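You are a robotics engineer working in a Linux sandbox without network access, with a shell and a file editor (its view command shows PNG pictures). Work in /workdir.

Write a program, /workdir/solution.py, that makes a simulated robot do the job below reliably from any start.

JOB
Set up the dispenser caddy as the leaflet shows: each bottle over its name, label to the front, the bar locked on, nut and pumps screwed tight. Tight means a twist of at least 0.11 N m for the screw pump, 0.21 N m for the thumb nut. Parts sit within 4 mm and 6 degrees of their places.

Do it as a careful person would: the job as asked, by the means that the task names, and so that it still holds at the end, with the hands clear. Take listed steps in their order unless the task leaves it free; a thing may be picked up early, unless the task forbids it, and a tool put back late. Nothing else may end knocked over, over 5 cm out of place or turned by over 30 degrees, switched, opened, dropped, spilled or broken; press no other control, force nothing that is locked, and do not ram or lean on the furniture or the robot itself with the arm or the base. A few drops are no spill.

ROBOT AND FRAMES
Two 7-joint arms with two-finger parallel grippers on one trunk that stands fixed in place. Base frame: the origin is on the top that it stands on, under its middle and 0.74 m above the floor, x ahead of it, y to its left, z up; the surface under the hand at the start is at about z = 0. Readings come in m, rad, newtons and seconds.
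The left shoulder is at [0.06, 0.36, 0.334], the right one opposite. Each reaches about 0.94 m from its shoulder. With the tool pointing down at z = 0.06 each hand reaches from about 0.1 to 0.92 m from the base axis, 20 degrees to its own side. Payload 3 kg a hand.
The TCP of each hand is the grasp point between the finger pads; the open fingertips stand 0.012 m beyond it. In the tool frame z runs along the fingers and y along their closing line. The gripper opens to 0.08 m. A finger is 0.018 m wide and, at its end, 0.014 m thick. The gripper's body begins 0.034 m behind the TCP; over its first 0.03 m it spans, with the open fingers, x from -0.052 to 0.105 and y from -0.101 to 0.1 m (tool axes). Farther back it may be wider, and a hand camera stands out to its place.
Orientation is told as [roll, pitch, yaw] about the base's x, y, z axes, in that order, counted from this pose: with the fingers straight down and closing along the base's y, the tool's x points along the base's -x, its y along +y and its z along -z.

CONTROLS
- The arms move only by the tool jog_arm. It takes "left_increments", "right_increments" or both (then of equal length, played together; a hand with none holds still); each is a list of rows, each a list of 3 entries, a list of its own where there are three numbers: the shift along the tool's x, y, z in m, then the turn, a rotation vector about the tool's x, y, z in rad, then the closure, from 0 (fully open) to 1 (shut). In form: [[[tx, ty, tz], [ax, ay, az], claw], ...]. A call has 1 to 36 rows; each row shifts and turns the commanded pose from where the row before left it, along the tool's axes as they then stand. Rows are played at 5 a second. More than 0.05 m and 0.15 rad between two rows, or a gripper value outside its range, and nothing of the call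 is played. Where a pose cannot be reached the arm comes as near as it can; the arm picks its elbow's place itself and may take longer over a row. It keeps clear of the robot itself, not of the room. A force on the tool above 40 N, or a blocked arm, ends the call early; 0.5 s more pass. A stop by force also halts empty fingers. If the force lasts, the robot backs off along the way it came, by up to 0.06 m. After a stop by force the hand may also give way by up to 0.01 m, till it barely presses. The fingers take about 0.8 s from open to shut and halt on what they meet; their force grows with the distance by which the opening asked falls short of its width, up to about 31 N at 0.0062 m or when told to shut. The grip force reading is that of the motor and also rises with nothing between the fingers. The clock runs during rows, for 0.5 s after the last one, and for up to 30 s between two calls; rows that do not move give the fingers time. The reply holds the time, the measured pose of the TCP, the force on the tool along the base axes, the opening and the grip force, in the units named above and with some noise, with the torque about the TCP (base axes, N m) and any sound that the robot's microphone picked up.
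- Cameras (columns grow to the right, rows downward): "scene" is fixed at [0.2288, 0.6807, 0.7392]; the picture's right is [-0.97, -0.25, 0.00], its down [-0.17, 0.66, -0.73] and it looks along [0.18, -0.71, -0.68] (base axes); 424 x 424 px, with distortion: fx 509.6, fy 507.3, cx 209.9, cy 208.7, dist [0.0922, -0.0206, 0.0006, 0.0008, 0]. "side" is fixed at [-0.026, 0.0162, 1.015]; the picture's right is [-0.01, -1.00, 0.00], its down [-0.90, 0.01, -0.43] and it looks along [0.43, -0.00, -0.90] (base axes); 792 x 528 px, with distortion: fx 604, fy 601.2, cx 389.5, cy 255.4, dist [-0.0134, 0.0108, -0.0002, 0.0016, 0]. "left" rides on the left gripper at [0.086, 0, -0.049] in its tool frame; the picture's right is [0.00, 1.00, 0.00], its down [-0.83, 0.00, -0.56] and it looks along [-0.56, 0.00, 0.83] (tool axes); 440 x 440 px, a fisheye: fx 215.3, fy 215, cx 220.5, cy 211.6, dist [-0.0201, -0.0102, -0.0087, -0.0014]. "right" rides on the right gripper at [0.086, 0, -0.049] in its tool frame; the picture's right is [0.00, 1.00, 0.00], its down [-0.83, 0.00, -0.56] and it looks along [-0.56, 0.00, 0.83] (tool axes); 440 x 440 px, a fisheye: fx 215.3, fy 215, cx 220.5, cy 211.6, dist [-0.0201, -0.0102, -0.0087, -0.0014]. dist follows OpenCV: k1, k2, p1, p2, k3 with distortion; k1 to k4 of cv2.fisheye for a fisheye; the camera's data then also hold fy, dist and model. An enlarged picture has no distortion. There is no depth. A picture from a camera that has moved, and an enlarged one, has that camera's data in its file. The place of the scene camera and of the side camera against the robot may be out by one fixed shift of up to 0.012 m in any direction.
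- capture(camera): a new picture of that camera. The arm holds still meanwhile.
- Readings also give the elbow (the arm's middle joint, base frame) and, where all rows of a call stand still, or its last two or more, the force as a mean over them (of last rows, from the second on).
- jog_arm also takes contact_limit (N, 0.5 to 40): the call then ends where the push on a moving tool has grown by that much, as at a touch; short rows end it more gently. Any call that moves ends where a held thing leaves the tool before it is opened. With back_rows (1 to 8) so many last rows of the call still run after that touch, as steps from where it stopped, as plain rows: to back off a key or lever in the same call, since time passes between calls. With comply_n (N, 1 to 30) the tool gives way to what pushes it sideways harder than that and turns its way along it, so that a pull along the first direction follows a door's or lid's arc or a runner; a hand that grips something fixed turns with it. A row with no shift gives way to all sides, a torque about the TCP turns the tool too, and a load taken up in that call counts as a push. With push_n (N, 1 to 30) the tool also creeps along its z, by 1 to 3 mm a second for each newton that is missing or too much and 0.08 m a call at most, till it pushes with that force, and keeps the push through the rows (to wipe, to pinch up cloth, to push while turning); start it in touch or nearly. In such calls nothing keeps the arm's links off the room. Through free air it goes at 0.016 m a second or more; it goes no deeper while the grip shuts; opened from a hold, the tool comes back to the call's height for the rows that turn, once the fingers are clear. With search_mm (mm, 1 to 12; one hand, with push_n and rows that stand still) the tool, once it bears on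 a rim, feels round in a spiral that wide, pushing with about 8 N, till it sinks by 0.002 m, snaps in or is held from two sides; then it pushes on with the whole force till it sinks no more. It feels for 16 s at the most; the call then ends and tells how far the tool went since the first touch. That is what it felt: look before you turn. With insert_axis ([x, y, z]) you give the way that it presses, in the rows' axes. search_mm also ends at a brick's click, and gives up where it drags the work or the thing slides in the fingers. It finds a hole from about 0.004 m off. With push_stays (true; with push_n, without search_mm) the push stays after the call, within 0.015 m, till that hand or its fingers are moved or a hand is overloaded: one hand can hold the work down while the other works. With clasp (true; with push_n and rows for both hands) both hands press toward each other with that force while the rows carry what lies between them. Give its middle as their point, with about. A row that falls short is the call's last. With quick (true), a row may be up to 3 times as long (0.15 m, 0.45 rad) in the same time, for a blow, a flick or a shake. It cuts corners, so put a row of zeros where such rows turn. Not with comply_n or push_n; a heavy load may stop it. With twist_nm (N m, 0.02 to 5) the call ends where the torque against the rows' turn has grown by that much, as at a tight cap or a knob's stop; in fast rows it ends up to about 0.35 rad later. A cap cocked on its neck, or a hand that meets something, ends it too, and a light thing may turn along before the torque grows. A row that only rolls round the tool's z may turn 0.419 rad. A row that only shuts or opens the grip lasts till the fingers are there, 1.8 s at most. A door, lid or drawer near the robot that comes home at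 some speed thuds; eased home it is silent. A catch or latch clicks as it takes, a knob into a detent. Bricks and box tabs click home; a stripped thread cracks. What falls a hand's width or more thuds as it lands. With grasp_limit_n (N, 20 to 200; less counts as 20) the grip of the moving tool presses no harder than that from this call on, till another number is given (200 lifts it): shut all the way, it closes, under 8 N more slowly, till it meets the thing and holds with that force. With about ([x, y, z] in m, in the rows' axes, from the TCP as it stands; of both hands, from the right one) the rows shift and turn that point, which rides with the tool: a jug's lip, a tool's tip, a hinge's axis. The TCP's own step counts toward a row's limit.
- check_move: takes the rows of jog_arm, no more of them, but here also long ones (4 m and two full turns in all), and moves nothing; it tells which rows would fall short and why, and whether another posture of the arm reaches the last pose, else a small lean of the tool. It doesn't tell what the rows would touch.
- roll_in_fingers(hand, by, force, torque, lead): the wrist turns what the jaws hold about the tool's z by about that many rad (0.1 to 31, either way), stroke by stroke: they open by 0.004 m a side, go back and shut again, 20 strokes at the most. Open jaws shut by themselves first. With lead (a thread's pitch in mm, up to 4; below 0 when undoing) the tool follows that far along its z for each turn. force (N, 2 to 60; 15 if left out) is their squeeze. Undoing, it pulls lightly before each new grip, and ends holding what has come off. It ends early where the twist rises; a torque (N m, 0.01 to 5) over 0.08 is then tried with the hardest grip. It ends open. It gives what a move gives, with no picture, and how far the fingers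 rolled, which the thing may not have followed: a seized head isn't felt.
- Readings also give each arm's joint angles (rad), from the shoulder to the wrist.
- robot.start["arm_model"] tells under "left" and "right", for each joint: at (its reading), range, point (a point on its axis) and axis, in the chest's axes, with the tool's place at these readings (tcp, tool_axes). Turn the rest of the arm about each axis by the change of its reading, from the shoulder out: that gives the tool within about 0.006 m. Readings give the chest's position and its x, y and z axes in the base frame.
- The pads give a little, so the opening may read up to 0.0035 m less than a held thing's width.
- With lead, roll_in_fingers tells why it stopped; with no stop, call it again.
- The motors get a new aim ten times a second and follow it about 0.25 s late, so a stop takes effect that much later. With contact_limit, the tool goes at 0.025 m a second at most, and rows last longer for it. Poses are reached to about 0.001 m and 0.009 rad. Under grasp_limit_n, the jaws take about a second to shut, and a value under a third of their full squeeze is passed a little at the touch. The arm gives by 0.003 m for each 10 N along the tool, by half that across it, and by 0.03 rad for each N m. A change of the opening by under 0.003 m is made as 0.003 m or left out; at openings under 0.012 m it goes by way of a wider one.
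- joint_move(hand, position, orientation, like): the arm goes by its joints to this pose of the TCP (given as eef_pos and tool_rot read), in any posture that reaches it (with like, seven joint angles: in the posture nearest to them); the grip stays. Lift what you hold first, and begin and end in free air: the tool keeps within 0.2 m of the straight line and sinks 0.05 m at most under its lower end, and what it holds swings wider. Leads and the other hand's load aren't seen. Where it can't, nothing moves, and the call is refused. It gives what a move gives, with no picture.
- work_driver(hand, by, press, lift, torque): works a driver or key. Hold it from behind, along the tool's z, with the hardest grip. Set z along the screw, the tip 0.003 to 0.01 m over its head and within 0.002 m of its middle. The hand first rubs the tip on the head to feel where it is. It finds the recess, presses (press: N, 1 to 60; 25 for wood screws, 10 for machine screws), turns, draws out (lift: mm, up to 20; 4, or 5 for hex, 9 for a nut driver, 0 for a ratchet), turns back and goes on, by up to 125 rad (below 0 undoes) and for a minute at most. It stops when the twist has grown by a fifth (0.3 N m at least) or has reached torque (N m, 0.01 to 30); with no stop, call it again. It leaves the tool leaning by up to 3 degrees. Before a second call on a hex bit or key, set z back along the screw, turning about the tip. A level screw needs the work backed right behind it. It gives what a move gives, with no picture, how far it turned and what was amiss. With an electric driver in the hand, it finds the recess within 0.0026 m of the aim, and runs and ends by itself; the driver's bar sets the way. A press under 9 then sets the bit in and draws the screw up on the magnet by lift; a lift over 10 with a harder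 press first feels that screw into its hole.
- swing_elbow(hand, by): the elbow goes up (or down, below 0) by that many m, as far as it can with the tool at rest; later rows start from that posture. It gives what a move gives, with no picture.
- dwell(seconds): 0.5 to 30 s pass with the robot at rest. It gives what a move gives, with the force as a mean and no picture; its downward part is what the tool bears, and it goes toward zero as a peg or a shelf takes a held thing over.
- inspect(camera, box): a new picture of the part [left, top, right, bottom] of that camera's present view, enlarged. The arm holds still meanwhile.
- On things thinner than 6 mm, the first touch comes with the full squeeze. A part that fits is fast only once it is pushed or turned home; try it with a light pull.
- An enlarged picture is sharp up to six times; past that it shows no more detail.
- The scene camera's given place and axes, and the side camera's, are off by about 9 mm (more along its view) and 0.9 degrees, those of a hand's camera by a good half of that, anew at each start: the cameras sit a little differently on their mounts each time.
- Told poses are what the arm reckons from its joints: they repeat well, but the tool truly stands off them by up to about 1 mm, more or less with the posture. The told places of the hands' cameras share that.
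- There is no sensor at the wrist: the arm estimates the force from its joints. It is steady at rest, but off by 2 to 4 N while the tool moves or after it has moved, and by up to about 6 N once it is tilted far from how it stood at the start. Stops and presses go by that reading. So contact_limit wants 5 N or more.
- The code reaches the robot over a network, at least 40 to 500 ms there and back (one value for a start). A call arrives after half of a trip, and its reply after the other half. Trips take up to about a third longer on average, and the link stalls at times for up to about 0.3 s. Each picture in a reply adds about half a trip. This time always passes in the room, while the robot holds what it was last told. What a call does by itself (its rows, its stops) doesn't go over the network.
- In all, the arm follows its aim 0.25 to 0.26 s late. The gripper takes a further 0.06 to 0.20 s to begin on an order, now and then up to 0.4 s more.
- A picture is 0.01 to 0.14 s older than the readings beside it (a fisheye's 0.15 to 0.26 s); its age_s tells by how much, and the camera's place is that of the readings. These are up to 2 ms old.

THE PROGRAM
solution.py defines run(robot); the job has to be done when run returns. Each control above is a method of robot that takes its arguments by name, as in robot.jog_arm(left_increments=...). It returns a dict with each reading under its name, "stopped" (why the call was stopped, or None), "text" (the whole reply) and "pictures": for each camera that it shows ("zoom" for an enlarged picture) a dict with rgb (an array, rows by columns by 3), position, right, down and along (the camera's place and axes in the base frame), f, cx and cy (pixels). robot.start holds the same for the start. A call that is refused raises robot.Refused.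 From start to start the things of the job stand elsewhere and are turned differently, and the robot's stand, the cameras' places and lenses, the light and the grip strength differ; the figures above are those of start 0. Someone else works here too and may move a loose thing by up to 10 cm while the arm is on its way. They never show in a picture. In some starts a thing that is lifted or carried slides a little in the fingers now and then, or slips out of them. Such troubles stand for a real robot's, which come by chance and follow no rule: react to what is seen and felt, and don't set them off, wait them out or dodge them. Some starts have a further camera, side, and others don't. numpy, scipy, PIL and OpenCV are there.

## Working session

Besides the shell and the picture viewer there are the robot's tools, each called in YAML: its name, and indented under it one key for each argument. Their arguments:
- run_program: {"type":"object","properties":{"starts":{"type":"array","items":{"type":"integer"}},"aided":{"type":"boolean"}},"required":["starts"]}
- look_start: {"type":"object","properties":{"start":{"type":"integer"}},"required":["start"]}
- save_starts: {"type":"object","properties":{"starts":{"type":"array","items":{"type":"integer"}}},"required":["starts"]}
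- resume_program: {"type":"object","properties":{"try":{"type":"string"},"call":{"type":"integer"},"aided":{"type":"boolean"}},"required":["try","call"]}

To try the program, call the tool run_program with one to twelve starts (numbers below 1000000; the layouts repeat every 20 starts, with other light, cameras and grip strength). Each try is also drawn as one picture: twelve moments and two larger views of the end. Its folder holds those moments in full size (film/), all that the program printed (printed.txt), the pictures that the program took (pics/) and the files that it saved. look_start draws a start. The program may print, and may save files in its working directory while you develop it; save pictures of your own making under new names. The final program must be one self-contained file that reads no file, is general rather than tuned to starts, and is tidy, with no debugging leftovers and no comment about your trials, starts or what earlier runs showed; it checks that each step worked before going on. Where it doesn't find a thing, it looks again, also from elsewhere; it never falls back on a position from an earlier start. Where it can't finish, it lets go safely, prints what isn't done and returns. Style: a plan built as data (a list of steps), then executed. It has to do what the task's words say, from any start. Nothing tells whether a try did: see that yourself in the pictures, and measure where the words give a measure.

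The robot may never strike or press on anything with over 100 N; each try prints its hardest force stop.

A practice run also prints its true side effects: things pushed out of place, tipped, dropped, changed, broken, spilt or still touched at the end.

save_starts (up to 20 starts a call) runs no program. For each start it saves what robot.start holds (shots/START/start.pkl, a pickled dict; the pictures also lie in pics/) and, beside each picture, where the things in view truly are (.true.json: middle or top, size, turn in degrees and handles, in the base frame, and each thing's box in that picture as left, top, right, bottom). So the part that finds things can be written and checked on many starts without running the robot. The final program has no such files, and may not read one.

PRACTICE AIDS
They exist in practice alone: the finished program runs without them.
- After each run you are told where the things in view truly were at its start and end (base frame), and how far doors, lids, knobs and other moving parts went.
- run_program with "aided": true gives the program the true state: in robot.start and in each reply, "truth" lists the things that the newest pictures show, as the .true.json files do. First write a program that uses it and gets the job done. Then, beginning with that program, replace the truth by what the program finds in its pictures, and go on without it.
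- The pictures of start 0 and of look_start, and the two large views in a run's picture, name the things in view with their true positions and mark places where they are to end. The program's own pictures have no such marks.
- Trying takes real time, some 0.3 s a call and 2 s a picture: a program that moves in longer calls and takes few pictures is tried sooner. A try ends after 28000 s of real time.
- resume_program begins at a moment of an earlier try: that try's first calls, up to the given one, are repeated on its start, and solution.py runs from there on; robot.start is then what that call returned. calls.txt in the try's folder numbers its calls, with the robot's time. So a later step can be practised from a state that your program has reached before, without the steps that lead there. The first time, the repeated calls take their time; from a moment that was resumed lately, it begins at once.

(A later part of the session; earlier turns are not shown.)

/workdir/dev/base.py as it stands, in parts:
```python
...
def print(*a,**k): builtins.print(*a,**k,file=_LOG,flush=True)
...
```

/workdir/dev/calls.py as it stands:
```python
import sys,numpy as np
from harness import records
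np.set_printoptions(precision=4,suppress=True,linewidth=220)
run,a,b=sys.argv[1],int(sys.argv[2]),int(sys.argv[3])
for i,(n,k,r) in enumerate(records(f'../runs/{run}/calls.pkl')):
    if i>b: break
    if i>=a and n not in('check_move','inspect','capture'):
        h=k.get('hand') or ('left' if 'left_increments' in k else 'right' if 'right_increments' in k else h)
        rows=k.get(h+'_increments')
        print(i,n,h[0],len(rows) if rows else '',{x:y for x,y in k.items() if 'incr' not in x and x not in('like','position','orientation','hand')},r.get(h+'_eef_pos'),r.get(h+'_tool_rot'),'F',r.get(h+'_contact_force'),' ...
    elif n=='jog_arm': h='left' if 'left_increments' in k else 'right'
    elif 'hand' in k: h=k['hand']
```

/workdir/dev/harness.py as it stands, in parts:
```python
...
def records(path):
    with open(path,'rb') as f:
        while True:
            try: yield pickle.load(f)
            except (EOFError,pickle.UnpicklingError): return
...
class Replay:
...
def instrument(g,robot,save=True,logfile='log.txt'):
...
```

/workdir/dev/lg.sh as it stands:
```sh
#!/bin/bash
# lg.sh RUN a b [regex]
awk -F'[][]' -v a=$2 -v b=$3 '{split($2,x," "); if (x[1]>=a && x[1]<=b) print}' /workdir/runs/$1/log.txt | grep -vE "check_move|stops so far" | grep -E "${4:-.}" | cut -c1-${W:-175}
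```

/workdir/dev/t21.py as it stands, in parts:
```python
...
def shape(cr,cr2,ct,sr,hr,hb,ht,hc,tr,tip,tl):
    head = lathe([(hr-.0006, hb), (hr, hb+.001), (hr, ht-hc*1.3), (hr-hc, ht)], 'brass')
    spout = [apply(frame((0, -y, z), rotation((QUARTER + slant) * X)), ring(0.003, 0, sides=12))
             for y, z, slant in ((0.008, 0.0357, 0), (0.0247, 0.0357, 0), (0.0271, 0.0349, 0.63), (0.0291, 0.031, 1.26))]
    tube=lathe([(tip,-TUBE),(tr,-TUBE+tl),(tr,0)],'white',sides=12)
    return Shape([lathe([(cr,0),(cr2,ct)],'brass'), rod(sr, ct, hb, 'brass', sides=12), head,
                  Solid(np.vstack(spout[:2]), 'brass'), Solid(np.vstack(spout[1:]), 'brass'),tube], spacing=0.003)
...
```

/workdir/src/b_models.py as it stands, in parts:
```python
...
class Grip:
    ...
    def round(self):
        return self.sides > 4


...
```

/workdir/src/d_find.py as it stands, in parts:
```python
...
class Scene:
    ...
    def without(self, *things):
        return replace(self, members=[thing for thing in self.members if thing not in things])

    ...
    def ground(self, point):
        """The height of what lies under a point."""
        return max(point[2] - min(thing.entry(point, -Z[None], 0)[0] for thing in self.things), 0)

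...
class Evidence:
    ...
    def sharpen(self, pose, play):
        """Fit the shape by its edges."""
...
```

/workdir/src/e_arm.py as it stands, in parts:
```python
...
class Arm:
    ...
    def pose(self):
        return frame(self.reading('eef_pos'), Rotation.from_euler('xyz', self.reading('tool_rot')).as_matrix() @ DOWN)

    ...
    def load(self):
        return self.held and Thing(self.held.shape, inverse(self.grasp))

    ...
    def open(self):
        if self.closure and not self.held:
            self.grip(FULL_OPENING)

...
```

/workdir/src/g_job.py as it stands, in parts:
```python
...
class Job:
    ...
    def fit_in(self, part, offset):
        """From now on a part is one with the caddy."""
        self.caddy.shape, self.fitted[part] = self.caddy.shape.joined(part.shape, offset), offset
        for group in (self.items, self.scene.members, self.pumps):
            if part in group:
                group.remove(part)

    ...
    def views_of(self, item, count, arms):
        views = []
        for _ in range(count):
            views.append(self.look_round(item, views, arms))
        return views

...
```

```bash
cd /workdir/dev && ./lg.sh 057_start169 335 400 | cut -c1-330 | head -30; python3 calls.py 057_start169 352 368 | cut -c1-200; echo ------; ./lg.sh 057_start165 320 400 | cut -c1-230 | head -30;  python3 calls.py 057_start165 334 344 | cut -c1-200
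```

```text
[ 335   557 1041]  locate bar v2 s0.9 m0.94 o0.82 sc133 [368.3 -25.3  98. ] y-117 t0.0 err[-0.7 -0.3  0. ] dy1 T0
[ 335   557 1041] ## done: lay the bar over the necks and the stud
[ 346   571 1071]  locate nut v2 s0.8 m0.83 o0.70 sc10 [ 162.3 -230.9    0. ] y0 t0.0 err[ 1.3 -1.9 -0.5] dy112 T0
[ 351   589 1085] PICK nut left spot[ 2.4 -4.1 22.7] z[-0.25  0.43 -0.87] x[ 0.43 -0.75 -0.5 ] out [ 0.  0. 30.]
[ 360   601 1093]  refit nut s0.8 m0.82 o0.53 d [-1.1  1.4  0. ] [0. 0. 0.] [ 161.2 -229.5    0. ] y150 t0.0 err[ 0.2 -0.5 -0.5] dy-98 T0
[ 361   601 1094]    > jog_arm l [0.1603, -0.1929, 0.0786] [0.2, -0.1, 0.8] left hand out of reach, approached as far as the arm can: row 2 (row 2: the arm would meet the robo
[ 362   603 1095]    > jog_arm l [0.1617, -0.1933, 0.0769] [-0.9, -0.1, 0.7] left hand out of reach, approached as far as the arm can: row 3 (row 3: the arm would meet the rob
[ 363   604 1096]    > jog_arm l [0.1616, -0.1933, 0.0768] [-0.9, 0.0, 0.7] left hand out of reach, approached as far as the arm can: row 2 (row 2: the arm would meet the robo
[ 364   605 1096]    > jog_arm l [0.1616, -0.1933, 0.0769] [-1.1, 0.0, 0.8] left hand out of reach, approached as far as the arm can: row 2 (row 2: the arm would meet the robo
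[ 364   606 1096] ## trouble: the left arm cannot get there
[ 396   653 1164]  locate nut v2 s0.8 m0.82 o0.72 sc9 [ 162.1 -231.3    0. ] y150 t0.0 err[ 1.1 -2.3 -0.5] dy-98 T0
352 jog_arm l 1 {'grasp_limit_n': 200} [0.3201, 0.5602, 0.5197] [-0.002, -0.003, -0.003] F [0.8, -1.0, -0.3] T [0.15, 0.07, 0.19] w 0.041 0.0 
353 dwell l  {'seconds': 0.6} [0.3201, 0.5602, 0.5197] [-0.002, -0.003, -0.003] F [0.9, -0.8, -0.3] T [0.15, 0.08, 0.21] w 0.041 0.1 
354 joint_move l  {} [0.5434, 0.2792, 0.4395] [-0.168, -0.419, -0.77] F [-2.0, 0.3, -0.2] T [0.1, -0.19, 0.36] w 0.041 0.0 
355 joint_move l  {} [0.4845, -0.0546, 0.3123] [-0.19, -0.655, -1.188] F [-0.2, 0.3, 1.5] T [0.18, -0.06, 0.12] w 0.041 0.0 
356 joint_move l  {} [0.2221, -0.1911, 0.1298] [0.003, -0.525, -1.574] F [-0.1, 0.8, 0.6] T [0.14, -0.17, 0.29] w 0.041 0.1 
357 jog_arm l 4 {} [0.1628, -0.1912, 0.0835] [0.002, -0.525, -1.574] F [0.3, 0.6, -0.2] T [0.08, -0.01, 0.3] w 0.041 0.0 
358 dwell l  {'seconds': 0.6} [0.1628, -0.1912, 0.0836] [0.0, -0.524, -1.574] F [0.5, 0.4, -0.3] T [0.07, -0.01, 0.31] w 0.041 0.0 
361 jog_arm l 16 {'contact_limit': 12} [0.1603, -0.1929, 0.0786] [0.0, -0.524, -1.565] F [0.2, -0.1, 0.8] T [0.15, 0.04, 0.34] w 0.041 0.1 
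362 jog_arm l 16 {'contact_limit': 12} [0.1617, -0.1933, 0.0769] [0.0, -0.526, -1.574] F [-0.9, -0.1, 0.7] T [0.12, -0.05, 0.32] w 0.041 0.1 
363 jog_arm l 15 {'contact_limit': 12} [0.1616, -0.1933, 0.0768] [0.0, -0.524, -1.574] F [-0.9, 0.0, 0.7] T [0.11, -0.04, 0.33] w 0.041 0.0 
364 jog_arm l 15 {'contact_limit': 12} [0.1616, -0.1933, 0.0769] [0.0, -0.524, -1.574] F [-1.1, 0.0, 0.8] T [0.12, -0.05, 0.34] w 0.041 0.0 
365 dwell l  {'seconds': 1} [0.1616, -0.1933, 0.0768] [0.0, -0.524, -1.574] F [-0.9, -0.1, 0.6] T [0.1, -0.05, 0.32] w 0.041 0.1 
366 jog_arm l 15 {'contact_limit': 12} [0.1619, -0.1584, 0.1376] [0.002, -0.524, -1.576] F [-1.4, 0.5, -1.6] T [-0.08, -0.22, 0.26] w 0.041 0.1 
367 joint_move l  {} [0.1619, -0.1588, 0.138] [0.002, -0.524, -1.574] F [-1.2, 0.9, -1.1] T [-0.07, -0.27, 0.15] w 0.041 0.0 
368 joint_move l  {} [0.3468, -0.1245, 0.2379] [-0.426, -0.534, -1.141] F [-1.0, 1.3, 1.0] T [0.07, -0.24, 0.29] w 0.041 0.0 
------
[ 328   534 1026]  locate nut v2 s0.8 m0.87 o0.69 sc14 [189.4 -54.8   0. ] y0 t0.0 err[ 1.4 -0.8 -0.5] dy73 T0
[ 331   534 1040] PICK nut left spot[ 0.   0.  14.5] z[ 0.  0. -1.] x[0. 1. 0.] out [ 0.  0. 30.]
[ 337   556 1045]  refit nut s0.9 m0.89 o0.65 d [0.3 0.6 0. ] [0. 0. 0.] [189.6 -54.2   0. ] y-30 t0.0 err[ 1.6 -0.2 -0.5] dy43 T0
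[ 342   566 1050] ## trouble: the fingers did not close on the nut
[ 365   598 1083]  confirm nut False s-1.0 m0.02 o0.00 [189.6 -54.2   0. ] y-30 t0.0 err[90.6 32.8 -0.5] dy42 T0
[ 365   598 1132]  locate nut v4 s0.6 m0.72 o0.84 sc10 [ 97.4 -87.4   0. ] y0 t0.0 err[-1.6 -0.4 -0.5] dy72 T0
[ 376   630 1169]  locate nut v2 s0.8 m0.84 o0.67 sc11 [ 88.6 -91.8  14.8] y109 t90.0 err[-0.4 -1.4  3.8] dy-179 T0
[ 379   630 1177] PICK nut right spot[-1.8 -3.1 18. ] z[ 0.35  0.61 -0.71] x[-0.35 -0.61 -0.71] out [ 0.  0. 40.]
[ 385   651 1185]  refit nut s0.9 m0.96 o0.45 d [-2.3 -0.8  0. ] [-0.  -0.   4.1] [ 86.3 -92.6  14.8] y-67 t90.0 err[-3.  -1.5  3.8] dy5 T0
[ 398   671 1211]  refit nut s-0.0 m0.95 o0.39 d [-0.5 -0.  -0.4] [-0.  0.  0.] [359.2  -0.2 150.4] y35 t0.3 err[ 0.3 -4.2 -4.1] dy30 T90
[ 398   671 1211]  refit caddy s0.1 m0.48 o0.78 d [0.1 1.4 0. ] [0.  0.  0.3] [406.6 102.9  -0. ] y-114 t0.0 err[ 0.6 -0.1  1. ] dy-0 T0
334 joint_move l  {} [0.1891, -0.0547, 0.084] [-0.002, 0.0, -2.089] F [2.2, -2.7, -0.3] T [0.09, 0.18, 0.05] w 0.0408 0.1 
335 dwell l  {'seconds': 0.6} [0.1892, -0.0548, 0.0841] [-0.002, 0.0, -2.091] F [2.3, -2.7, -0.3] T [0.1, 0.18, 0.05] w 0.0408 0.1 
338 jog_arm l 16 {'contact_limit': 12} [0.1904, -0.0544, 0.015] [-0.002, 0.0, -2.1] F [-0.8, -0.1, 1.9] T [-0.22, 0.13, -0.05] w 0.0408 0.1 
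339 jog_arm l 2 {} [0.1895, -0.0542, 0.0137] [0.003, 0.002, -2.093] F [-0.7, -0.5, 1.4] T [-0.08, 0.07, -0.03] w 0.0408 0.1 
340 jog_arm l 2 {} [0.1894, -0.0538, 0.0147] [0.003, 0.002, -2.093] F [-0.2, -0.1, 0.9] T [-0.22, 0.1, -0.03] w 0.0408 0.1 
341 jog_arm l 1 {'grasp_limit_n': 200} [0.1894, -0.054, 0.0146] [-0.002, 0.0, -2.094] F [0.8, -0.1, 1.1] T [-0.22, 0.22, -0.05] w 0.0 20.6 
342 dwell l  {'seconds': 0.6} [0.1894, -0.0539, 0.0146] [-0.002, 0.0, -2.094] F [0.7, 0.0, 1.2] T [-0.24, 0.21, -0.06] w 0.0 21.4 
343 dwell l  {'seconds': 1} [0.1894, -0.054, 0.0146] [-0.002, 0.0, -2.094] F [0.8, -0.1, 1.1] T [-0.21, 0.22, -0.05] w 0.0 20.8 
344 jog_arm l 1 {'grasp_limit_n': 200} [0.1894, -0.0539, 0.0146] [-0.002, 0.0, -2.094] F [0.8, -0.1, 1.1] T [-0.23, 0.23, -0.05] w 0.0111 0.0 
```

```bash
cd /workdir/dev && export OMP_NUM_THREADS=1; ./lg.sh 057_start165 398 620 'PICK|trouble|SET|locate|done|>' | cut -c1-200 | head -40; python3 calls.py 057_start165 364 378 | cut -c1-120; ls ../runs/057_start165/state*|tr '\n' ' '; DBG=1 PIC=1 python3 t16.py 057_start165 376 nut 370,375
```

```text
[ 406   680 1229]    > jog_arm r [0.3611, -0.0011, 0.1378] [2.1, -2.5, 0.5] stopped in row 12 (right hand): CONTACT
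[ 407   683 1233]    > jog_arm r [0.3612, -0.0011, 0.1377] [1.5, -3.0, 0.8] stopped in row 5 (right hand): CONTACT
[ 408   685 1274]    > jog_arm r [0.3578, 0.0013, 0.1361] [-1.8, -1.1, 7.1] the right tool went since the first touch: [-0.0033, 0.0024, -0.0017]
[ 412   705 1280] SET nut False z 12.7 on caddy
[ 422   728 1328]    > jog_arm r [0.1143, 0.1485, 0.0193] [2.0, -1.5, 2.3] stopped in row 27 (right hand): CONTACT
[ 422   734 1328] SET nut True z 1.7 on ('table', array([0.1 , 0.15, 0.01]), np.float64(0.0))
[ 438   754 1357]  locate nut v2 s0.8 m0.87 o0.67 sc12 [110.2 146.6   0. ] y0 t0.0 err[ 1.2 -1.4 -0.5] dy101 T0
[ 441   754 1364] PICK nut right spot[ 0.6  0.3 16.9] z[-0.22 -0.13 -0.97] x[ 0.84  0.48 -0.26] out [ 0.  0. 30.]
[ 469   801 1414]    > jog_arm r [0.3596, -0.0002, 0.1285] [1.4, 0.3, 0.0] stopped in row 17 (right hand): CONTACT
[ 469   805 1414] SET nut True z 0.7 on caddy
[ 484   822 1429]  locate nut v2 s0.4 m0.94 o0.59 sc7 [360.3  -0.7 110.3] y-114 t0.0 err[ 0.3 -0.7 -1.2] dy104 T0
364 dwell r  {'seconds': 0.6} [0.3996, -0.121, 0.3601] [0.003, 0.501, 0.004] F [0.3, -2.2, 0.9] T [0.09, -0.09, -0.04] w
367 joint_move r  {} [0.3131, -0.0572, 0.2667] [0.356, 0.007, 1.755] F [3.1, -0.3, -0.1] T [0.03, 0.19, -0.09] w 0.0799 
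368 joint_move r  {} [0.209, -0.0406, 0.189] [-0.002, -0.203, -2.749] F [2.2, -0.6, 0.2] T [0.05, 0.33, 0.03] w 0.0799 0
369 dwell r  {'seconds': 0.6} [0.209, -0.0407, 0.189] [-0.002, -0.201, -2.749] F [2.1, -0.5, 0.3] T [0.06, 0.32, 0.04] w
373 joint_move r  {} [0.2906, -0.0876, 0.2588] [-0.002, -0.202, -3.14] F [3.1, 0.2, 0.1] T [-0.01, 0.39, -0.06] w 0.0799
374 dwell r  {'seconds': 0.6} [0.2906, -0.0876, 0.2588] [-0.002, -0.202, -3.14] F [3.1, -0.2, -0.3] T [-0.01, 0.44, -0.0
../runs/057_start165/state_1023.pkl ../runs/057_start165/state_1035.pkl ../runs/057_start165/state_107.pkl ../runs/057_start165/state_1078.pkl ../runs/057_start165/state_1181.pkl ../runs/057_start165/state_1196.pkl ../runs/057_start165/state_1232.pkl ../runs/057_start165/state_1274.pkl ../runs/057_start165/state_1323.pkl ../runs/057_start165/state_1366.pkl ../runs/057_start165/state_1473.pkl ../runs/057_start165/state_153.pkl ../runs/057_start165/state_164.pkl ../runs/057_start165/state_207.pkl ../runs/057_start165/state_217.pkl ../runs/057_start165/state_262.pkl ../runs/057_start165/state_272.pkl ../runs/057_start165/state_318.pkl ../runs/057_start165/state_328.pkl ../runs/057_start165/state_376.pkl ../runs/057_start165/state_438.pkl ../runs/057_start165/state_484.pkl ../runs/057_start165/state_860.pkl ../runs/057_start165/state_873.pkl ../runs/057_start165/state_919.pkl       cand 1 s0.78 m0.84 o0.67 sc11.4 [ 88.6 -91.8  14.8] y-71 t90.0 err[-0.4 -1.4  3.8] dy1 T0
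      cand 1 s0.78 m0.84 o0.66 sc11.3 [ 88.6 -91.7  14.8] y-71 t90.0 err[-0.4 -1.4  3.8] dy1 T0
      cand 1 s0.78 m0.84 o0.66 sc11.3 [ 88.6 -91.7  14.8] y-71 t90.0 err[-0.4 -1.4  3.8] dy1 T0
[   0     0   15]  locate nut v2 s0.8 m0.84 o0.67 sc11 [ 88.6 -91.8  14.8] y-71 t90.0 err[-0.4 -1.4  3.8] dy1 T0
  -> [ 88.6 -91.8  14.8] y-71 t90.0 err[-0.4 -1.4  3.8] dy1 T0
```

View /workdir/dev/v/a.png

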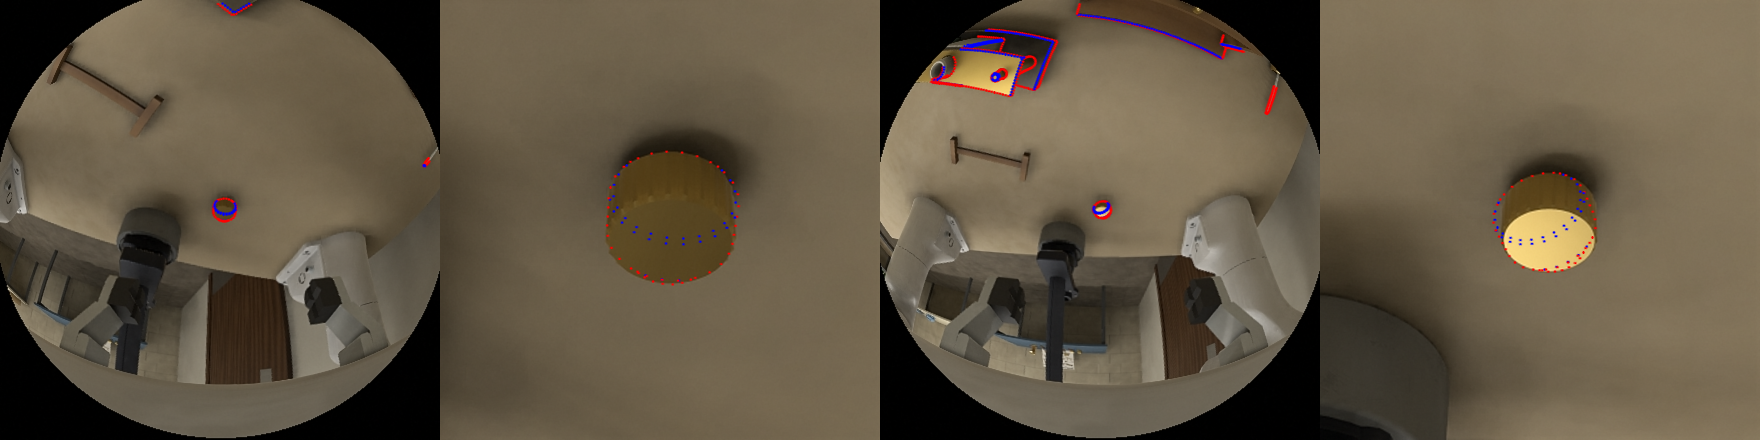

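```bash
cd /workdir/dev && python3 - <<'EOF'
import sys; sys.path.insert(0,'/workdir/dev')
import harness
for i,(n,a,r) in enumerate(harness.records('/workdir/runs/057_start165/calls.pkl')):
    if i in (337,345,357,363,365,370,371,375,376,384,385,398) and r.get('truth'):
        print(i,n,[t for t in r['truth'] if 'nut' in str(t.get('name',t))[:40]])
    if i>400: break
EOF
```

```text
337 inspect [{'name': 'thumb nut', 'centre': [0.188, -0.054, 0.011], 'size': [0.03, 0.03, 0.021], 'yaw': -73.0, 'tilt': 0, 'foot_top_z': [0.0, 0.021]}]
345 dwell [{'name': 'thumb nut', 'centre': [0.099, -0.087, 0.011], 'size': [0.03, 0.03, 0.021], 'yaw': -72.0, 'tilt': 0, 'foot_top_z': [0.0, 0.021]}]
357 capture [{'name': 'thumb nut', 'centre': [0.099, -0.087, 0.011], 'size': [0.03, 0.03, 0.021], 'yaw': -72.0, 'tilt': 0, 'foot_top_z': [0.0, 0.021]}]
363 joint_move [{'name': 'thumb nut', 'centre': [0.099, -0.087, 0.011], 'size': [0.03, 0.03, 0.021], 'yaw': -72.0, 'tilt': 0, 'foot_top_z': [0.0, 0.021]}]
365 capture [{'name': 'thumb nut', 'centre': [0.099, -0.087, 0.011], 'size': [0.03, 0.03, 0.021], 'yaw': -72.0, 'tilt': 0, 'foot_top_z': [0.0, 0.021]}]
370 capture [{'name': 'thumb nut', 'centre': [0.099, -0.087, 0.011], 'size': [0.03, 0.03, 0.021], 'yaw': -72.0, 'tilt': 0, 'foot_top_z': [0.0, 0.021]}]
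371 inspect [{'name': 'thumb nut', 'centre': [0.099, -0.087, 0.011], 'size': [0.03, 0.03, 0.021], 'yaw': -72.0, 'tilt': 0, 'foot_top_z': [0.0, 0.021]}]
375 capture [{'name': 'thumb nut', 'centre': [0.099, -0.087, 0.011], 'size': [0.03, 0.03, 0.021], 'yaw': -72.0, 'tilt': 0, 'foot_top_z': [0.0, 0.021]}]
376 inspect [{'name': 'thumb nut', 'centre': [0.099, -0.087, 0.011], 'size': [0.03, 0.03, 0.021], 'yaw': -72.0, 'tilt': 0, 'foot_top_z': [0.0, 0.021]}]
384 capture [{'name': 'thumb nut', 'centre': [0.099, -0.087, 0.011], 'size': [0.03, 0.03, 0.021], 'yaw': -72.0, 'tilt': 0, 'foot_top_z': [0.0, 0.021]}]
385 inspect [{'name': 'thumb nut', 'centre': [0.099, -0.087, 0.011], 'size': [0.03, 0.03, 0.021], 'yaw': -72.0, 'tilt': 0, 'foot_top_z': [0.0, 0.021]}]
398 inspect [{'name': 'thumb nut', 'centre': [0.359, 0.004, 0.165], 'size': [0.03, 0.03, 0.021], 'yaw': 5.0, 'tilt': 90, 'foot_top_z': [0.148, 0.181]}]
```

```bash
cd /workdir/dev && export OMP_NUM_THREADS=1; cat t18.py; cat > t22.py <<'EOF'
import sys; sys.argv=['t16.py','057_start165','376','nut','370,375']
exec(open('t16.py').read())
G=g; ev=G['evidence_on'](it,views,j.scene)
up=G['frame']((0.099,-0.087,0))
for nm,p in (('up',up),('lying',it.pose)):
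    f=ev.sharpen(ev.sharpen(p,G['RESTING']).pose,G['RESTING']); print(nm,f.pose[:3,3],f.outline,f.score,f.merit,f.match)
    for v in views:
        e1=G['evidence_on'](it,[v],j.scene); f1=e1.sharpen(f.pose,G['RESTING']); print('    ',f1.pose[:3,3].round(4).tolist(),round(f1.outline,2))
EOF
python3 t22.py
```

```text
"""t18.py RUN... : redo every two-view 'locate nut' of these runs (with the recorded pose as the former one, and lost)"""
import sys,re; sys.path.insert(0,'/workdir/dev')
import bench,t6
from bench import *
g=vars(t6); P=None
for name in sys.argv[1:]:
    run='/workdir/runs/'+name
    calls=[int(l[1:5]) for l in open(run+'/log.txt') if 'locate nut v2' in l and os.path.exists(f'{run}/state_{int(l[1:5])}.pkl')]
    if not calls: continue
    V,M=views_of(run,min(calls)-16,max(calls)+1)
    if P is None: P=harness.instrument(g,harness.Replay(run+'/calls.pkl',0),False,'/dev/null')
    for c in calls:
        S=pickle.load(open(f'{run}/state_{c}.pkl','rb'))
        for s,(e,t) in zip(('left','right'),S['cams']): M[s].error,M[s].table=e,t
        views=[v for v in V if v.i<=c][-2:]
        for v in views:
            if v.truth: P.note('x',{},dict(truth=v.truth,pictures={'a':1}))
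        for lost in (0,1):
            j=g['Job'](P); j.rest.pose=S['rest']; j.scene.left,j.scene.right,j.scene.back=S['table']
            for i,p in zip(j.all,S['poses']): i.pose=p
            for i,o in S['fitted']: j.fit_in(j.all[i],o)
            old=j.nut.pose; t0=time.time()
            if lost:
                if old[2,3]>.05: continue
                j.nut.pose=None
            j.take_stock(views,[j.nut],.001,j.nut)
            f=j.nut.pose is not None and g['evidence_on'](j.nut,views,j.scene)
            print(name,c,lost,g['err'](j.nut),'bore',f and round(float(f.bore(j.nut.pose)),2),f'{time.time()-t0:.0f}s',flush=True)
[   0     0   15]  locate nut v2 s0.8 m0.84 o0.67 sc11 [ 88.6 -91.8  14.8] y-71 t90.0 err[-0.4 -1.4  3.8] dy1 T0
  -> [ 88.6 -91.8  14.8] y-71 t90.0 err[-0.4 -1.4  3.8] dy1 T0
up [ 0.1  -0.09  0.  ] 0.6475274401741364 0.0011564940437933653 0.00106491318053024 0.8504293350870078
     [0.1005, -0.0873, 0.0] 0.67
     [0.1009, -0.0886, 0.0] 0.74
lying [ 0.09 -0.09  0.01] 0.6622264129091048 0.0011374229405078072 0.0010669387432454833 0.8422627867158513
     [0.0888, -0.0916, 0.0148] 0.63
     [0.0885, -0.0915, 0.0148] 0.73
```

```bash
cd /workdir/dev && export OMP_NUM_THREADS=1; nproc; cat /tmp/s1.txt /tmp/s2.txt | cut -c1-200; cat > t23.py <<'EOF'
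"""t23.py RUN... : for every two-view locate of a nut on the table: merit and crease share of each rest"""
import sys,re; sys.path.insert(0,'/workdir/dev')
import bench,t6
from bench import *
g=vars(t6); P=None; G=g
def creases(thing,views,scene):
    hits=[]
    for v in views:
        px,nm,out,_=G['visible_edges'](v.detail,thing,scene)
        if (~out).sum()<3: continue
        off,con=G['edges_across'](v.detail,px[~out],nm[~out],3)
        hits.append((G['clarity'](con)*np.exp(-0.5*(off/2.0)**2)).max(1))
    return np.concatenate(hits).mean() if hits else 0.
for name in sys.argv[1:]:
    run='/workdir/runs/'+name
    calls=[int(l[1:5]) for l in open(run+'/log.txt') if 'locate nut v2' in l and os.path.exists(f'{run}/state_{int(l[1:5])}.pkl')]
    calls=[c for c in calls if (lambda p:p is not None and p[2,3]<.05)(pickle.load(open(f'{run}/state_{c}.pkl','rb'))['poses'][-1])]
    if not calls: continue
    V,M=views_of(run,min(calls)-16,max(calls)+1)
    if P is None: P=harness.instrument(g,harness.Replay(run+'/calls.pkl',0),False,'/dev/null')
    for c in calls:
        S=pickle.load(open(f'{run}/state_{c}.pkl','rb'))
        for s,(e,t) in zip(('left','right'),S['cams']): M[s].error,M[s].table=e,t
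        views=[v for v in V if v.i<=c][-2:]
        T=[t for v in views if v.truth for t in v.truth if t['name']=='thumb nut']
        if not T: continue
        j=g['Job'](P); j.rest.pose=S['rest']; j.scene.left,j.scene.right,j.scene.back=S['table']
        for i,p in zip(j.all,S['poses']): i.pose=p
        for i,o in S['fitted']: j.fit_in(j.all[i],o)
        it=j.nut; sc=j.scene.without(it); mid=it.middle; ev=G['Evidence'](it.shape,mid,views,sc); gr=sc.ground(mid+.005*G['Z']); out=[]
        for rest in it.rests:
            R=[]
            for pose in (G['spin'](yaw*G['Z'])@rest for yaw in G['angles'](1 if abs(rest[2,2])>.99 else 16)):
                pose=G['shifted'](pose,(mid-G['apply'](pose,it.shape.middle))*(1,1,0)+gr*G['Z'])
                f=ev.sharpen(ev.sharpen(pose,G['RESTING']).pose,G['RESTING'])
                R.append((round(f.merit*1e4,2),round(float(f.outline),2),round(float(creases(G['Thing'](it.shape,f.pose),views,sc)),2)))
            out.append(max(R))
        print(name,c,'T',T[-1]['tilt'],' '.join(f'{a:5.2f}/{b:.2f}/{d:.2f}' for a,b,d in out),flush=True)
EOF
ls -d ../runs/05[1679]_* ../runs/049_* | wc -l
```

```text
1
13 OK 40s calls 410 wall 0.14 sham:l30>cadd30 cond:r30>cadd30 body:r15>cadd15 bar:r15>cadd15 nut:r15>cadd15rrrrrrrrrrrrrrr pump:r0>cadd0rrrrr pump:r0>cadd0rrrrr pump:r0>cadd0rrrrr
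5 OK 46s calls 417 wall 0.10 sham:l0>cadd0 cond:l30>cadd30 body:l0>cadd0 bar:l15>cadd15 nut:l0>cadd0lllllllllllllll pump:l0>cadd0lllll pump:l0>cadd0lllll pump:r45>cadd45rllll
49
```

```bash
cd /workdir/dev && sleep 420; cat /tmp/s1.txt /tmp/s2.txt | cut -c1-120; nproc
```

```text
13 OK 40s calls 410 wall 0.14 sham:l30>cadd30 cond:r30>cadd30 body:r15>cadd15 bar:r15>cadd15 nut:r15>cadd15rrrrrrrrrrrrr
1 OK 74s calls 478 wall 0.10 sham:l45>TABLE45 sham:l15>cadd15 cond:l45>cadd45 body:l0>cadd0 [1.5] bar:l0>cadd0 nut:l0>ca
2 OK 101s calls 484 wall 0.09 sham:l45>cadd45 cond:l45(63s)>TABLE45 cond:l30>TABLE60 cond:l0>cadd0 body:r15>cadd15 bar:r
3 OK 46s calls 459 wall 0.12 sham:l30>TABLE30 sham:l15>cadd15 cond:r15>cadd15 body:l15>cadd15 bar:l15>cadd15 nut:l15>cad
4 OK 56s calls 470 wall 0.09 sham:l45>TABLE45 sham:l15>cadd15 cond:r15>cadd15 body:l15>cadd15 bar:r15>cadd15 nut:r15>cad
10 OK 52s calls 501 wall 0.01 sham:l15>cadd15 cond:r30>cadd30 body:l15>cadd15 bar:r0>TABLE0 bar:r0>cadd0 nut:l30>cadd30r
11 OK 42s calls 467 wall 0.10 sham:l30>cadd30 cond:l45>TABLE45 cond:l0>cadd0 body:l30>cadd30 [1.5] bar:r0>cadd0 nut:l15>
12 OK 33s calls 425 wall 0.15 sham:l15>cadd15 [1.7] cond:l30>cadd30 body:l15>cadd15 bar:r0>cadd0 nut:l15>cadd15lllllllll
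14 OK 44s calls 439 wall 0.08 sham:l0>cadd0 cond:l30>cadd30 body:l0>cadd0 bar:l0>cadd0 nut:l15>cadd15lllllllllllllll pum
5 OK 46s calls 417 wall 0.10 sham:l0>cadd0 cond:l30>cadd30 body:l0>cadd0 bar:l15>cadd15 nut:l0>cadd0lllllllllllllll pump
6 OK 63s calls 463 wall 0.06 sham:r30>cadd30 cond:l30>cadd30 body:l0>cadd0 bar:l0>cadd0 nut:l15>cadd15lllllllllllllll pu
7 OK 45s calls 459 wall 0.13 sham:l45>cadd45 cond:r15>cadd15 body:r0>cadd0 bar:l15>cadd15 nut:r45>cadd45rrrrrrrrrrrrrrr 
8 OK 37s calls 440 wall 0.07 sham:l15>cadd15 cond:l15>cadd15 body:l0>cadd0 bar:l0>cadd0 nut:r30>cadd30rrrrrrrrrrrrrrr pu
9 OK 28s calls 419 wall 0.12 sham:l30>cadd30 cond:r15>cadd15 body:r15>cadd15 bar:r15>cadd15 nut:l15>cadd15llllllllllllll
15 OK 33s calls 432 wall 0.06 sham:l30>cadd30 cond:r15>cadd15 body:r0>cadd0 bar:r0>cadd0 [1.9] nut:r15>cadd15rrrrrrrrrrr
16 OK 70s calls 477 wall 0.11 sham:l45>cadd45 cond:l30>cadd30 body:l0>cadd0 [1.5] bar:l0>TABLE0 bar:l0>cadd0 nut:l15>cad
17 OK 38s calls 445 wall 0.05 sham:l45>TABLE45 sham:l0>cadd0 cond:l45>cadd45 body:l15>cadd15 bar:l15>cadd15 nut:l15>cadd
18 OK 29s calls 422 wall 0.06 sham:l0>cadd0 cond:r15>cadd15 body:l0>cadd0 bar:l0>cadd0 nut:r15>cadd15rrrrrrrrrrrrrrr pum
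19 OK 60s calls 428 wall 0.09 sham:l30>cadd30 cond:r15>cadd15 body:l0>cadd0 bar:l0>cadd0 FINE nut:l15>cadd15llllllllllll
2
```

```bash
cd /workdir/dev && export OMP_NUM_THREADS=1; A=$(cd ../runs; ls -d 056_* 059_* 051_*); B=$(cd ../runs; ls -d 057_* 049_*); (timeout 560 python3 t23.py $A > /tmp/n1.txt 2>&1 &  timeout 560 python3 t23.py $B > /tmp/n2.txt 2>&1; wait); cat /tmp/n1.txt /tmp/n2.txt
```

```text
051_start111 516 T 0  8.66/0.65/0.48  3.64/0.21/0.22  8.04/0.60/0.23  5.68/0.45/0.18  7.95/0.59/0.31
051_start112 342 T 0 10.30/0.66/0.40  3.11/0.14/0.17  9.80/0.63/0.24  7.24/0.51/0.13 10.01/0.65/0.29
051_start114 323 T 0 12.32/0.68/0.62  3.53/0.13/0.16  8.25/0.48/0.24  6.25/0.36/0.14  8.76/0.52/0.24
051_start115 336 T 0 10.05/0.66/0.55  3.18/0.16/0.26  7.28/0.52/0.19  5.59/0.48/0.14  8.58/0.57/0.22
051_start116 375 T 0 11.69/0.69/0.59  3.24/0.14/0.19  8.25/0.50/0.17  6.42/0.38/0.12  7.98/0.47/0.13
051_start117 407 T 0 11.73/0.65/0.47  3.41/0.11/0.14  8.30/0.49/0.12  6.12/0.35/0.16  7.99/0.45/0.16
051_start118 333 T 0 10.29/0.61/0.35  3.56/0.13/0.17  9.64/0.58/0.21  7.08/0.45/0.12  9.68/0.59/0.28
051_start118 390 T 180  5.74/0.51/0.42 14.03/0.84/0.59  6.74/0.59/0.27  4.26/0.58/0.31  5.24/0.46/0.25
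051_start118 442 T 90  9.40/0.58/0.25  2.81/0.25/0.17 11.36/0.73/0.41  6.35/0.45/0.23  9.42/0.57/0.32
051_start118 626 T 90  9.50/0.57/0.24  2.78/0.14/0.21 11.42/0.73/0.36  6.51/0.42/0.22  9.13/0.55/0.25
051_start118 677 T 0 10.33/0.60/0.38  3.07/0.09/0.12  5.94/0.34/0.14  4.99/0.29/0.08  7.07/0.45/0.19
051_start118 729 T 180  5.10/0.43/0.29 11.52/0.70/0.51  5.23/0.51/0.19  3.51/0.46/0.17  5.04/0.43/0.22
051_start118 773 T 90  6.86/0.54/0.22  1.44/0.12/0.16  9.82/0.74/0.19  7.39/0.56/0.25  5.55/0.44/0.14
051_start120 383 T 0 11.73/0.65/0.50  3.42/0.14/0.18  8.73/0.51/0.12  6.40/0.40/0.14  9.27/0.52/0.24
051_start121 412 T 0 11.12/0.65/0.55  3.64/0.15/0.21  9.30/0.55/0.19  6.30/0.41/0.20  9.34/0.53/0.21
051_start122 462 T 0 13.18/0.71/0.60  3.73/0.12/0.20 10.18/0.53/0.23  7.31/0.43/0.16 10.45/0.55/0.24
051_start124 418 T 0 12.41/0.69/0.54  3.86/0.16/0.16 10.04/0.54/0.17  6.91/0.41/0.19 10.04/0.54/0.27
056_start136 435 T 0 11.71/0.67/0.53  3.16/0.12/0.18  8.59/0.51/0.18  6.07/0.37/0.14  7.94/0.49/0.21
056_start139 393 T 0  8.87/0.73/0.54  3.78/0.24/0.30  8.26/0.66/0.22  7.29/0.58/0.22  8.53/0.70/0.34
056_start139 442 T 0  9.07/0.71/0.61  2.88/0.17/0.20  7.65/0.58/0.21  5.40/0.45/0.23  8.08/0.63/0.27
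056_start139 498 T 0 11.20/0.63/0.49  3.84/0.15/0.18 10.67/0.59/0.13  7.74/0.45/0.12 10.64/0.59/0.22
056_start140 375 T 0 11.29/0.61/0.46  3.28/0.10/0.15  8.51/0.48/0.09  6.11/0.36/0.13  8.03/0.43/0.17
056_start141 423 T 0 10.41/0.62/0.46  3.19/0.12/0.14  8.07/0.52/0.13  6.10/0.38/0.13  8.89/0.52/0.15
056_start142 383 T 0 11.99/0.69/0.56  3.54/0.13/0.14  8.52/0.51/0.20  6.50/0.38/0.15  9.59/0.53/0.25
056_start144 390 T 0 11.96/0.66/0.49  3.69/0.13/0.19  9.84/0.55/0.17  6.99/0.44/0.22  9.84/0.56/0.28
056_start147 402 T 0  6.83/0.66/0.56  2.72/0.19/0.26  6.27/0.60/0.16  5.64/0.58/0.16  6.25/0.59/0.24
056_start150 509 T 0 12.66/0.66/0.57  3.56/0.10/0.19  8.61/0.47/0.20  6.48/0.44/0.15  9.17/0.51/0.16
056_start154 331 T 0 11.09/0.59/0.50  3.32/0.11/0.17  8.10/0.46/0.20  6.54/0.44/0.12  7.90/0.47/0.19
056_start157 375 T 0 12.59/0.68/0.59  3.15/0.09/0.14  9.10/0.51/0.18  6.55/0.38/0.16  8.45/0.46/0.10
056_start158 331 T 0 11.22/0.68/0.46  3.91/0.17/0.22 10.21/0.61/0.24  7.64/0.49/0.21 10.74/0.66/0.33
056_start167 491 T 0 11.42/0.60/0.45  3.62/0.12/0.15 10.27/0.55/0.16  7.40/0.51/0.11 10.11/0.53/0.17
056_start167 549 T 0 12.25/0.68/0.57  3.44/0.15/0.22  8.79/0.52/0.16  6.54/0.39/0.13  9.69/0.53/0.21
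059_start166 12 T 180  9.66/0.58/0.54 12.65/0.72/0.54 10.46/0.67/0.48  7.63/0.52/0.31  7.69/0.52/0.38
059_start166 39 T 180  6.03/0.45/0.39 12.60/0.78/0.58  6.94/0.46/0.33  5.90/0.41/0.28  6.35/0.41/0.31
059_start166 81 T 136 10.74/0.57/0.32  6.64/0.35/0.28 10.61/0.57/0.34  8.23/0.47/0.34 11.03/0.60/0.34
059_start166 106 T 180  5.72/0.42/0.36 13.06/0.83/0.50  5.54/0.42/0.19  4.50/0.44/0.29  6.53/0.50/0.29
059_start166 147 T 90 10.86/0.61/0.30  3.72/0.26/0.21 13.60/0.83/0.46 10.28/0.65/0.37 10.58/0.60/0.38
049_start104 464 T 0 11.38/0.63/0.42  3.77/0.14/0.16  9.51/0.53/0.19  6.51/0.40/0.15  8.50/0.50/0.14
049_start107 333 T 0 11.92/0.62/0.41  4.12/0.17/0.18 10.90/0.58/0.18  7.62/0.46/0.21 10.57/0.55/0.20
049_start110 388 T 0 11.40/0.61/0.56  3.47/0.10/0.18  7.81/0.42/0.17  6.17/0.35/0.11  8.60/0.50/0.20
049_start67 339 T 0 12.70/0.67/0.52  4.22/0.17/0.23 11.09/0.59/0.20  7.40/0.45/0.22 11.01/0.60/0.31
049_start79 461 T 0  8.79/0.65/0.41  3.51/0.21/0.26  7.61/0.57/0.25  5.43/0.49/0.22  7.46/0.55/0.25
049_start79 589 T 0  9.24/0.70/0.61  3.65/0.22/0.26  7.83/0.60/0.27  5.43/0.48/0.26  7.90/0.58/0.24
049_start79 707 T 0  9.38/0.72/0.65  3.62/0.23/0.26  7.93/0.60/0.23  5.56/0.47/0.24  7.94/0.59/0.25
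049_start79 765 T 0  8.95/0.68/0.60  3.53/0.21/0.25  7.46/0.57/0.24  5.29/0.48/0.22  7.72/0.61/0.29
049_start79 882 T 0  8.87/0.66/0.47  3.69/0.22/0.25  7.46/0.56/0.28  5.33/0.49/0.23  7.56/0.56/0.24
049_start79 989 T 0  9.32/0.72/0.69  3.61/0.22/0.26  7.55/0.58/0.17  5.53/0.49/0.26  7.67/0.56/0.25
049_start79 1107 T 0  9.04/0.70/0.64  3.58/0.22/0.24  7.49/0.56/0.21  5.33/0.48/0.23  7.43/0.55/0.23
049_start80 381 T 0 11.14/0.63/0.48  3.38/0.12/0.17  8.02/0.48/0.13  5.80/0.36/0.13  8.02/0.47/0.17
049_start80 431 T 180  4.54/0.43/0.33 11.27/0.70/0.44  5.07/0.56/0.23  3.66/0.39/0.21  4.30/0.39/0.28
049_start80 487 T 180  4.59/0.46/0.38 11.07/0.69/0.49  5.01/0.55/0.24  3.45/0.56/0.18  4.46/0.37/0.22
049_start80 549 T 180  2.49/0.50/0.53  5.49/0.70/0.64  2.93/0.47/0.31  2.35/0.45/0.31  2.54/0.40/0.28
049_start80 589 T 90  9.49/0.60/0.24  3.83/0.30/0.16 11.49/0.76/0.46  8.46/0.62/0.34  8.68/0.53/0.23
049_start84 504 T 0 12.18/0.62/0.53  4.36/0.15/0.19  9.28/0.52/0.23  7.26/0.42/0.21  8.82/0.47/0.20
049_start87 548 T 0 12.13/0.67/0.57  3.60/0.12/0.15  9.86/0.53/0.15  7.22/0.50/0.13  9.93/0.53/0.21
049_start90 422 T 0 11.83/0.64/0.53  3.70/0.12/0.18  7.71/0.42/0.24  6.10/0.33/0.16  8.74/0.50/0.17
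049_start94 358 T 0 12.51/0.70/0.69  3.50/0.12/0.20  8.54/0.49/0.17  6.27/0.38/0.16  9.49/0.52/0.27
049_start97 373 T 0 11.76/0.63/0.48  3.31/0.12/0.15  8.68/0.49/0.12  6.10/0.34/0.15  8.26/0.45/0.17
057_start163 379 T 0 12.16/0.66/0.53  4.29/0.17/0.26 11.36/0.62/0.25  8.14/0.47/0.21 11.07/0.61/0.30
057_start165 328 T 0 12.99/0.69/0.66  3.79/0.13/0.19 10.78/0.57/0.18  7.22/0.42/0.18 10.68/0.55/0.20
057_start165 376 T 0 10.62/0.65/0.47  4.76/0.22/0.29 10.66/0.66/0.21  8.91/0.53/0.16 10.48/0.64/0.30
057_start165 438 T 0 11.25/0.67/0.60  4.23/0.18/0.23 10.75/0.65/0.18  7.75/0.49/0.13 10.76/0.65/0.29
057_start166 338 T 0 11.07/0.61/0.39  4.46/0.17/0.27 10.27/0.57/0.24  7.40/0.44/0.20 10.48/0.60/0.33
057_start166 389 T 180  5.12/0.50/0.50 11.06/0.78/0.64  6.68/0.52/0.37  5.54/0.47/0.35  5.94/0.48/0.32
057_start166 438 T 180  5.22/0.49/0.52 12.59/0.70/0.56  5.00/0.41/0.28  6.51/0.56/0.31  6.61/0.47/0.39
057_start166 467 T 180  5.46/0.45/0.42 12.55/0.72/0.46  4.74/0.45/0.30  8.02/0.58/0.35  6.84/0.50/0.34
057_start166 524 T 180  5.00/0.49/0.53 12.40/0.72/0.50  4.93/0.31/0.38  7.50/0.59/0.29  6.66/0.54/0.40
057_start166 568 T 180  3.61/0.40/0.40 10.61/0.78/0.59  7.58/0.66/0.36  4.05/0.52/0.31  4.55/0.48/0.41
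057_start166 597 T 180  6.19/0.42/0.42 13.22/0.77/0.55  5.74/0.40/0.21  4.72/0.37/0.22  6.32/0.45/0.31
057_start166 626 T 180  6.33/0.47/0.45 14.92/0.75/0.51  6.96/0.43/0.28  5.22/0.35/0.16  7.23/0.43/0.30
057_start168 339 T 0 12.64/0.66/0.46  3.87/0.15/0.20 10.65/0.56/0.16  7.34/0.39/0.17 10.80/0.56/0.18
057_start169 346 T 0  9.57/0.70/0.49  3.39/0.19/0.20  8.44/0.62/0.26  5.98/0.51/0.25  8.43/0.63/0.32
057_start169 396 T 0  9.58/0.72/0.55  3.42/0.21/0.22  8.17/0.61/0.25  5.64/0.49/0.27  7.95/0.63/0.34
057_start170 386 T 0 11.82/0.60/0.49  3.45/0.08/0.19  7.61/0.42/0.15  6.46/0.33/0.19  8.57/0.46/0.22
057_start171 480 T 0  7.57/0.66/0.46  3.18/0.20/0.19  7.21/0.62/0.26  5.23/0.50/0.16  7.23/0.64/0.30
057_start172 352 T 0  9.69/0.61/0.39  3.43/0.14/0.18  9.56/0.61/0.18  7.07/0.48/0.19  9.88/0.65/0.31
057_start173 390 T 0 11.17/0.61/0.45  3.26/0.11/0.14  7.61/0.43/0.21  5.63/0.34/0.14  8.22/0.50/0.20
057_start175 330 T 0 11.07/0.66/0.48  3.89/0.16/0.19 10.41/0.63/0.23  7.28/0.46/0.20 10.32/0.63/0.32
057_start178 328 T 0 12.10/0.67/0.39  4.06/0.16/0.20 10.89/0.61/0.25  7.97/0.46/0.18 10.82/0.61/0.27
057_start187 384 T 0 11.85/0.63/0.33  3.91/0.15/0.18 10.93/0.59/0.22  7.74/0.43/0.14 10.88/0.58/0.20
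```

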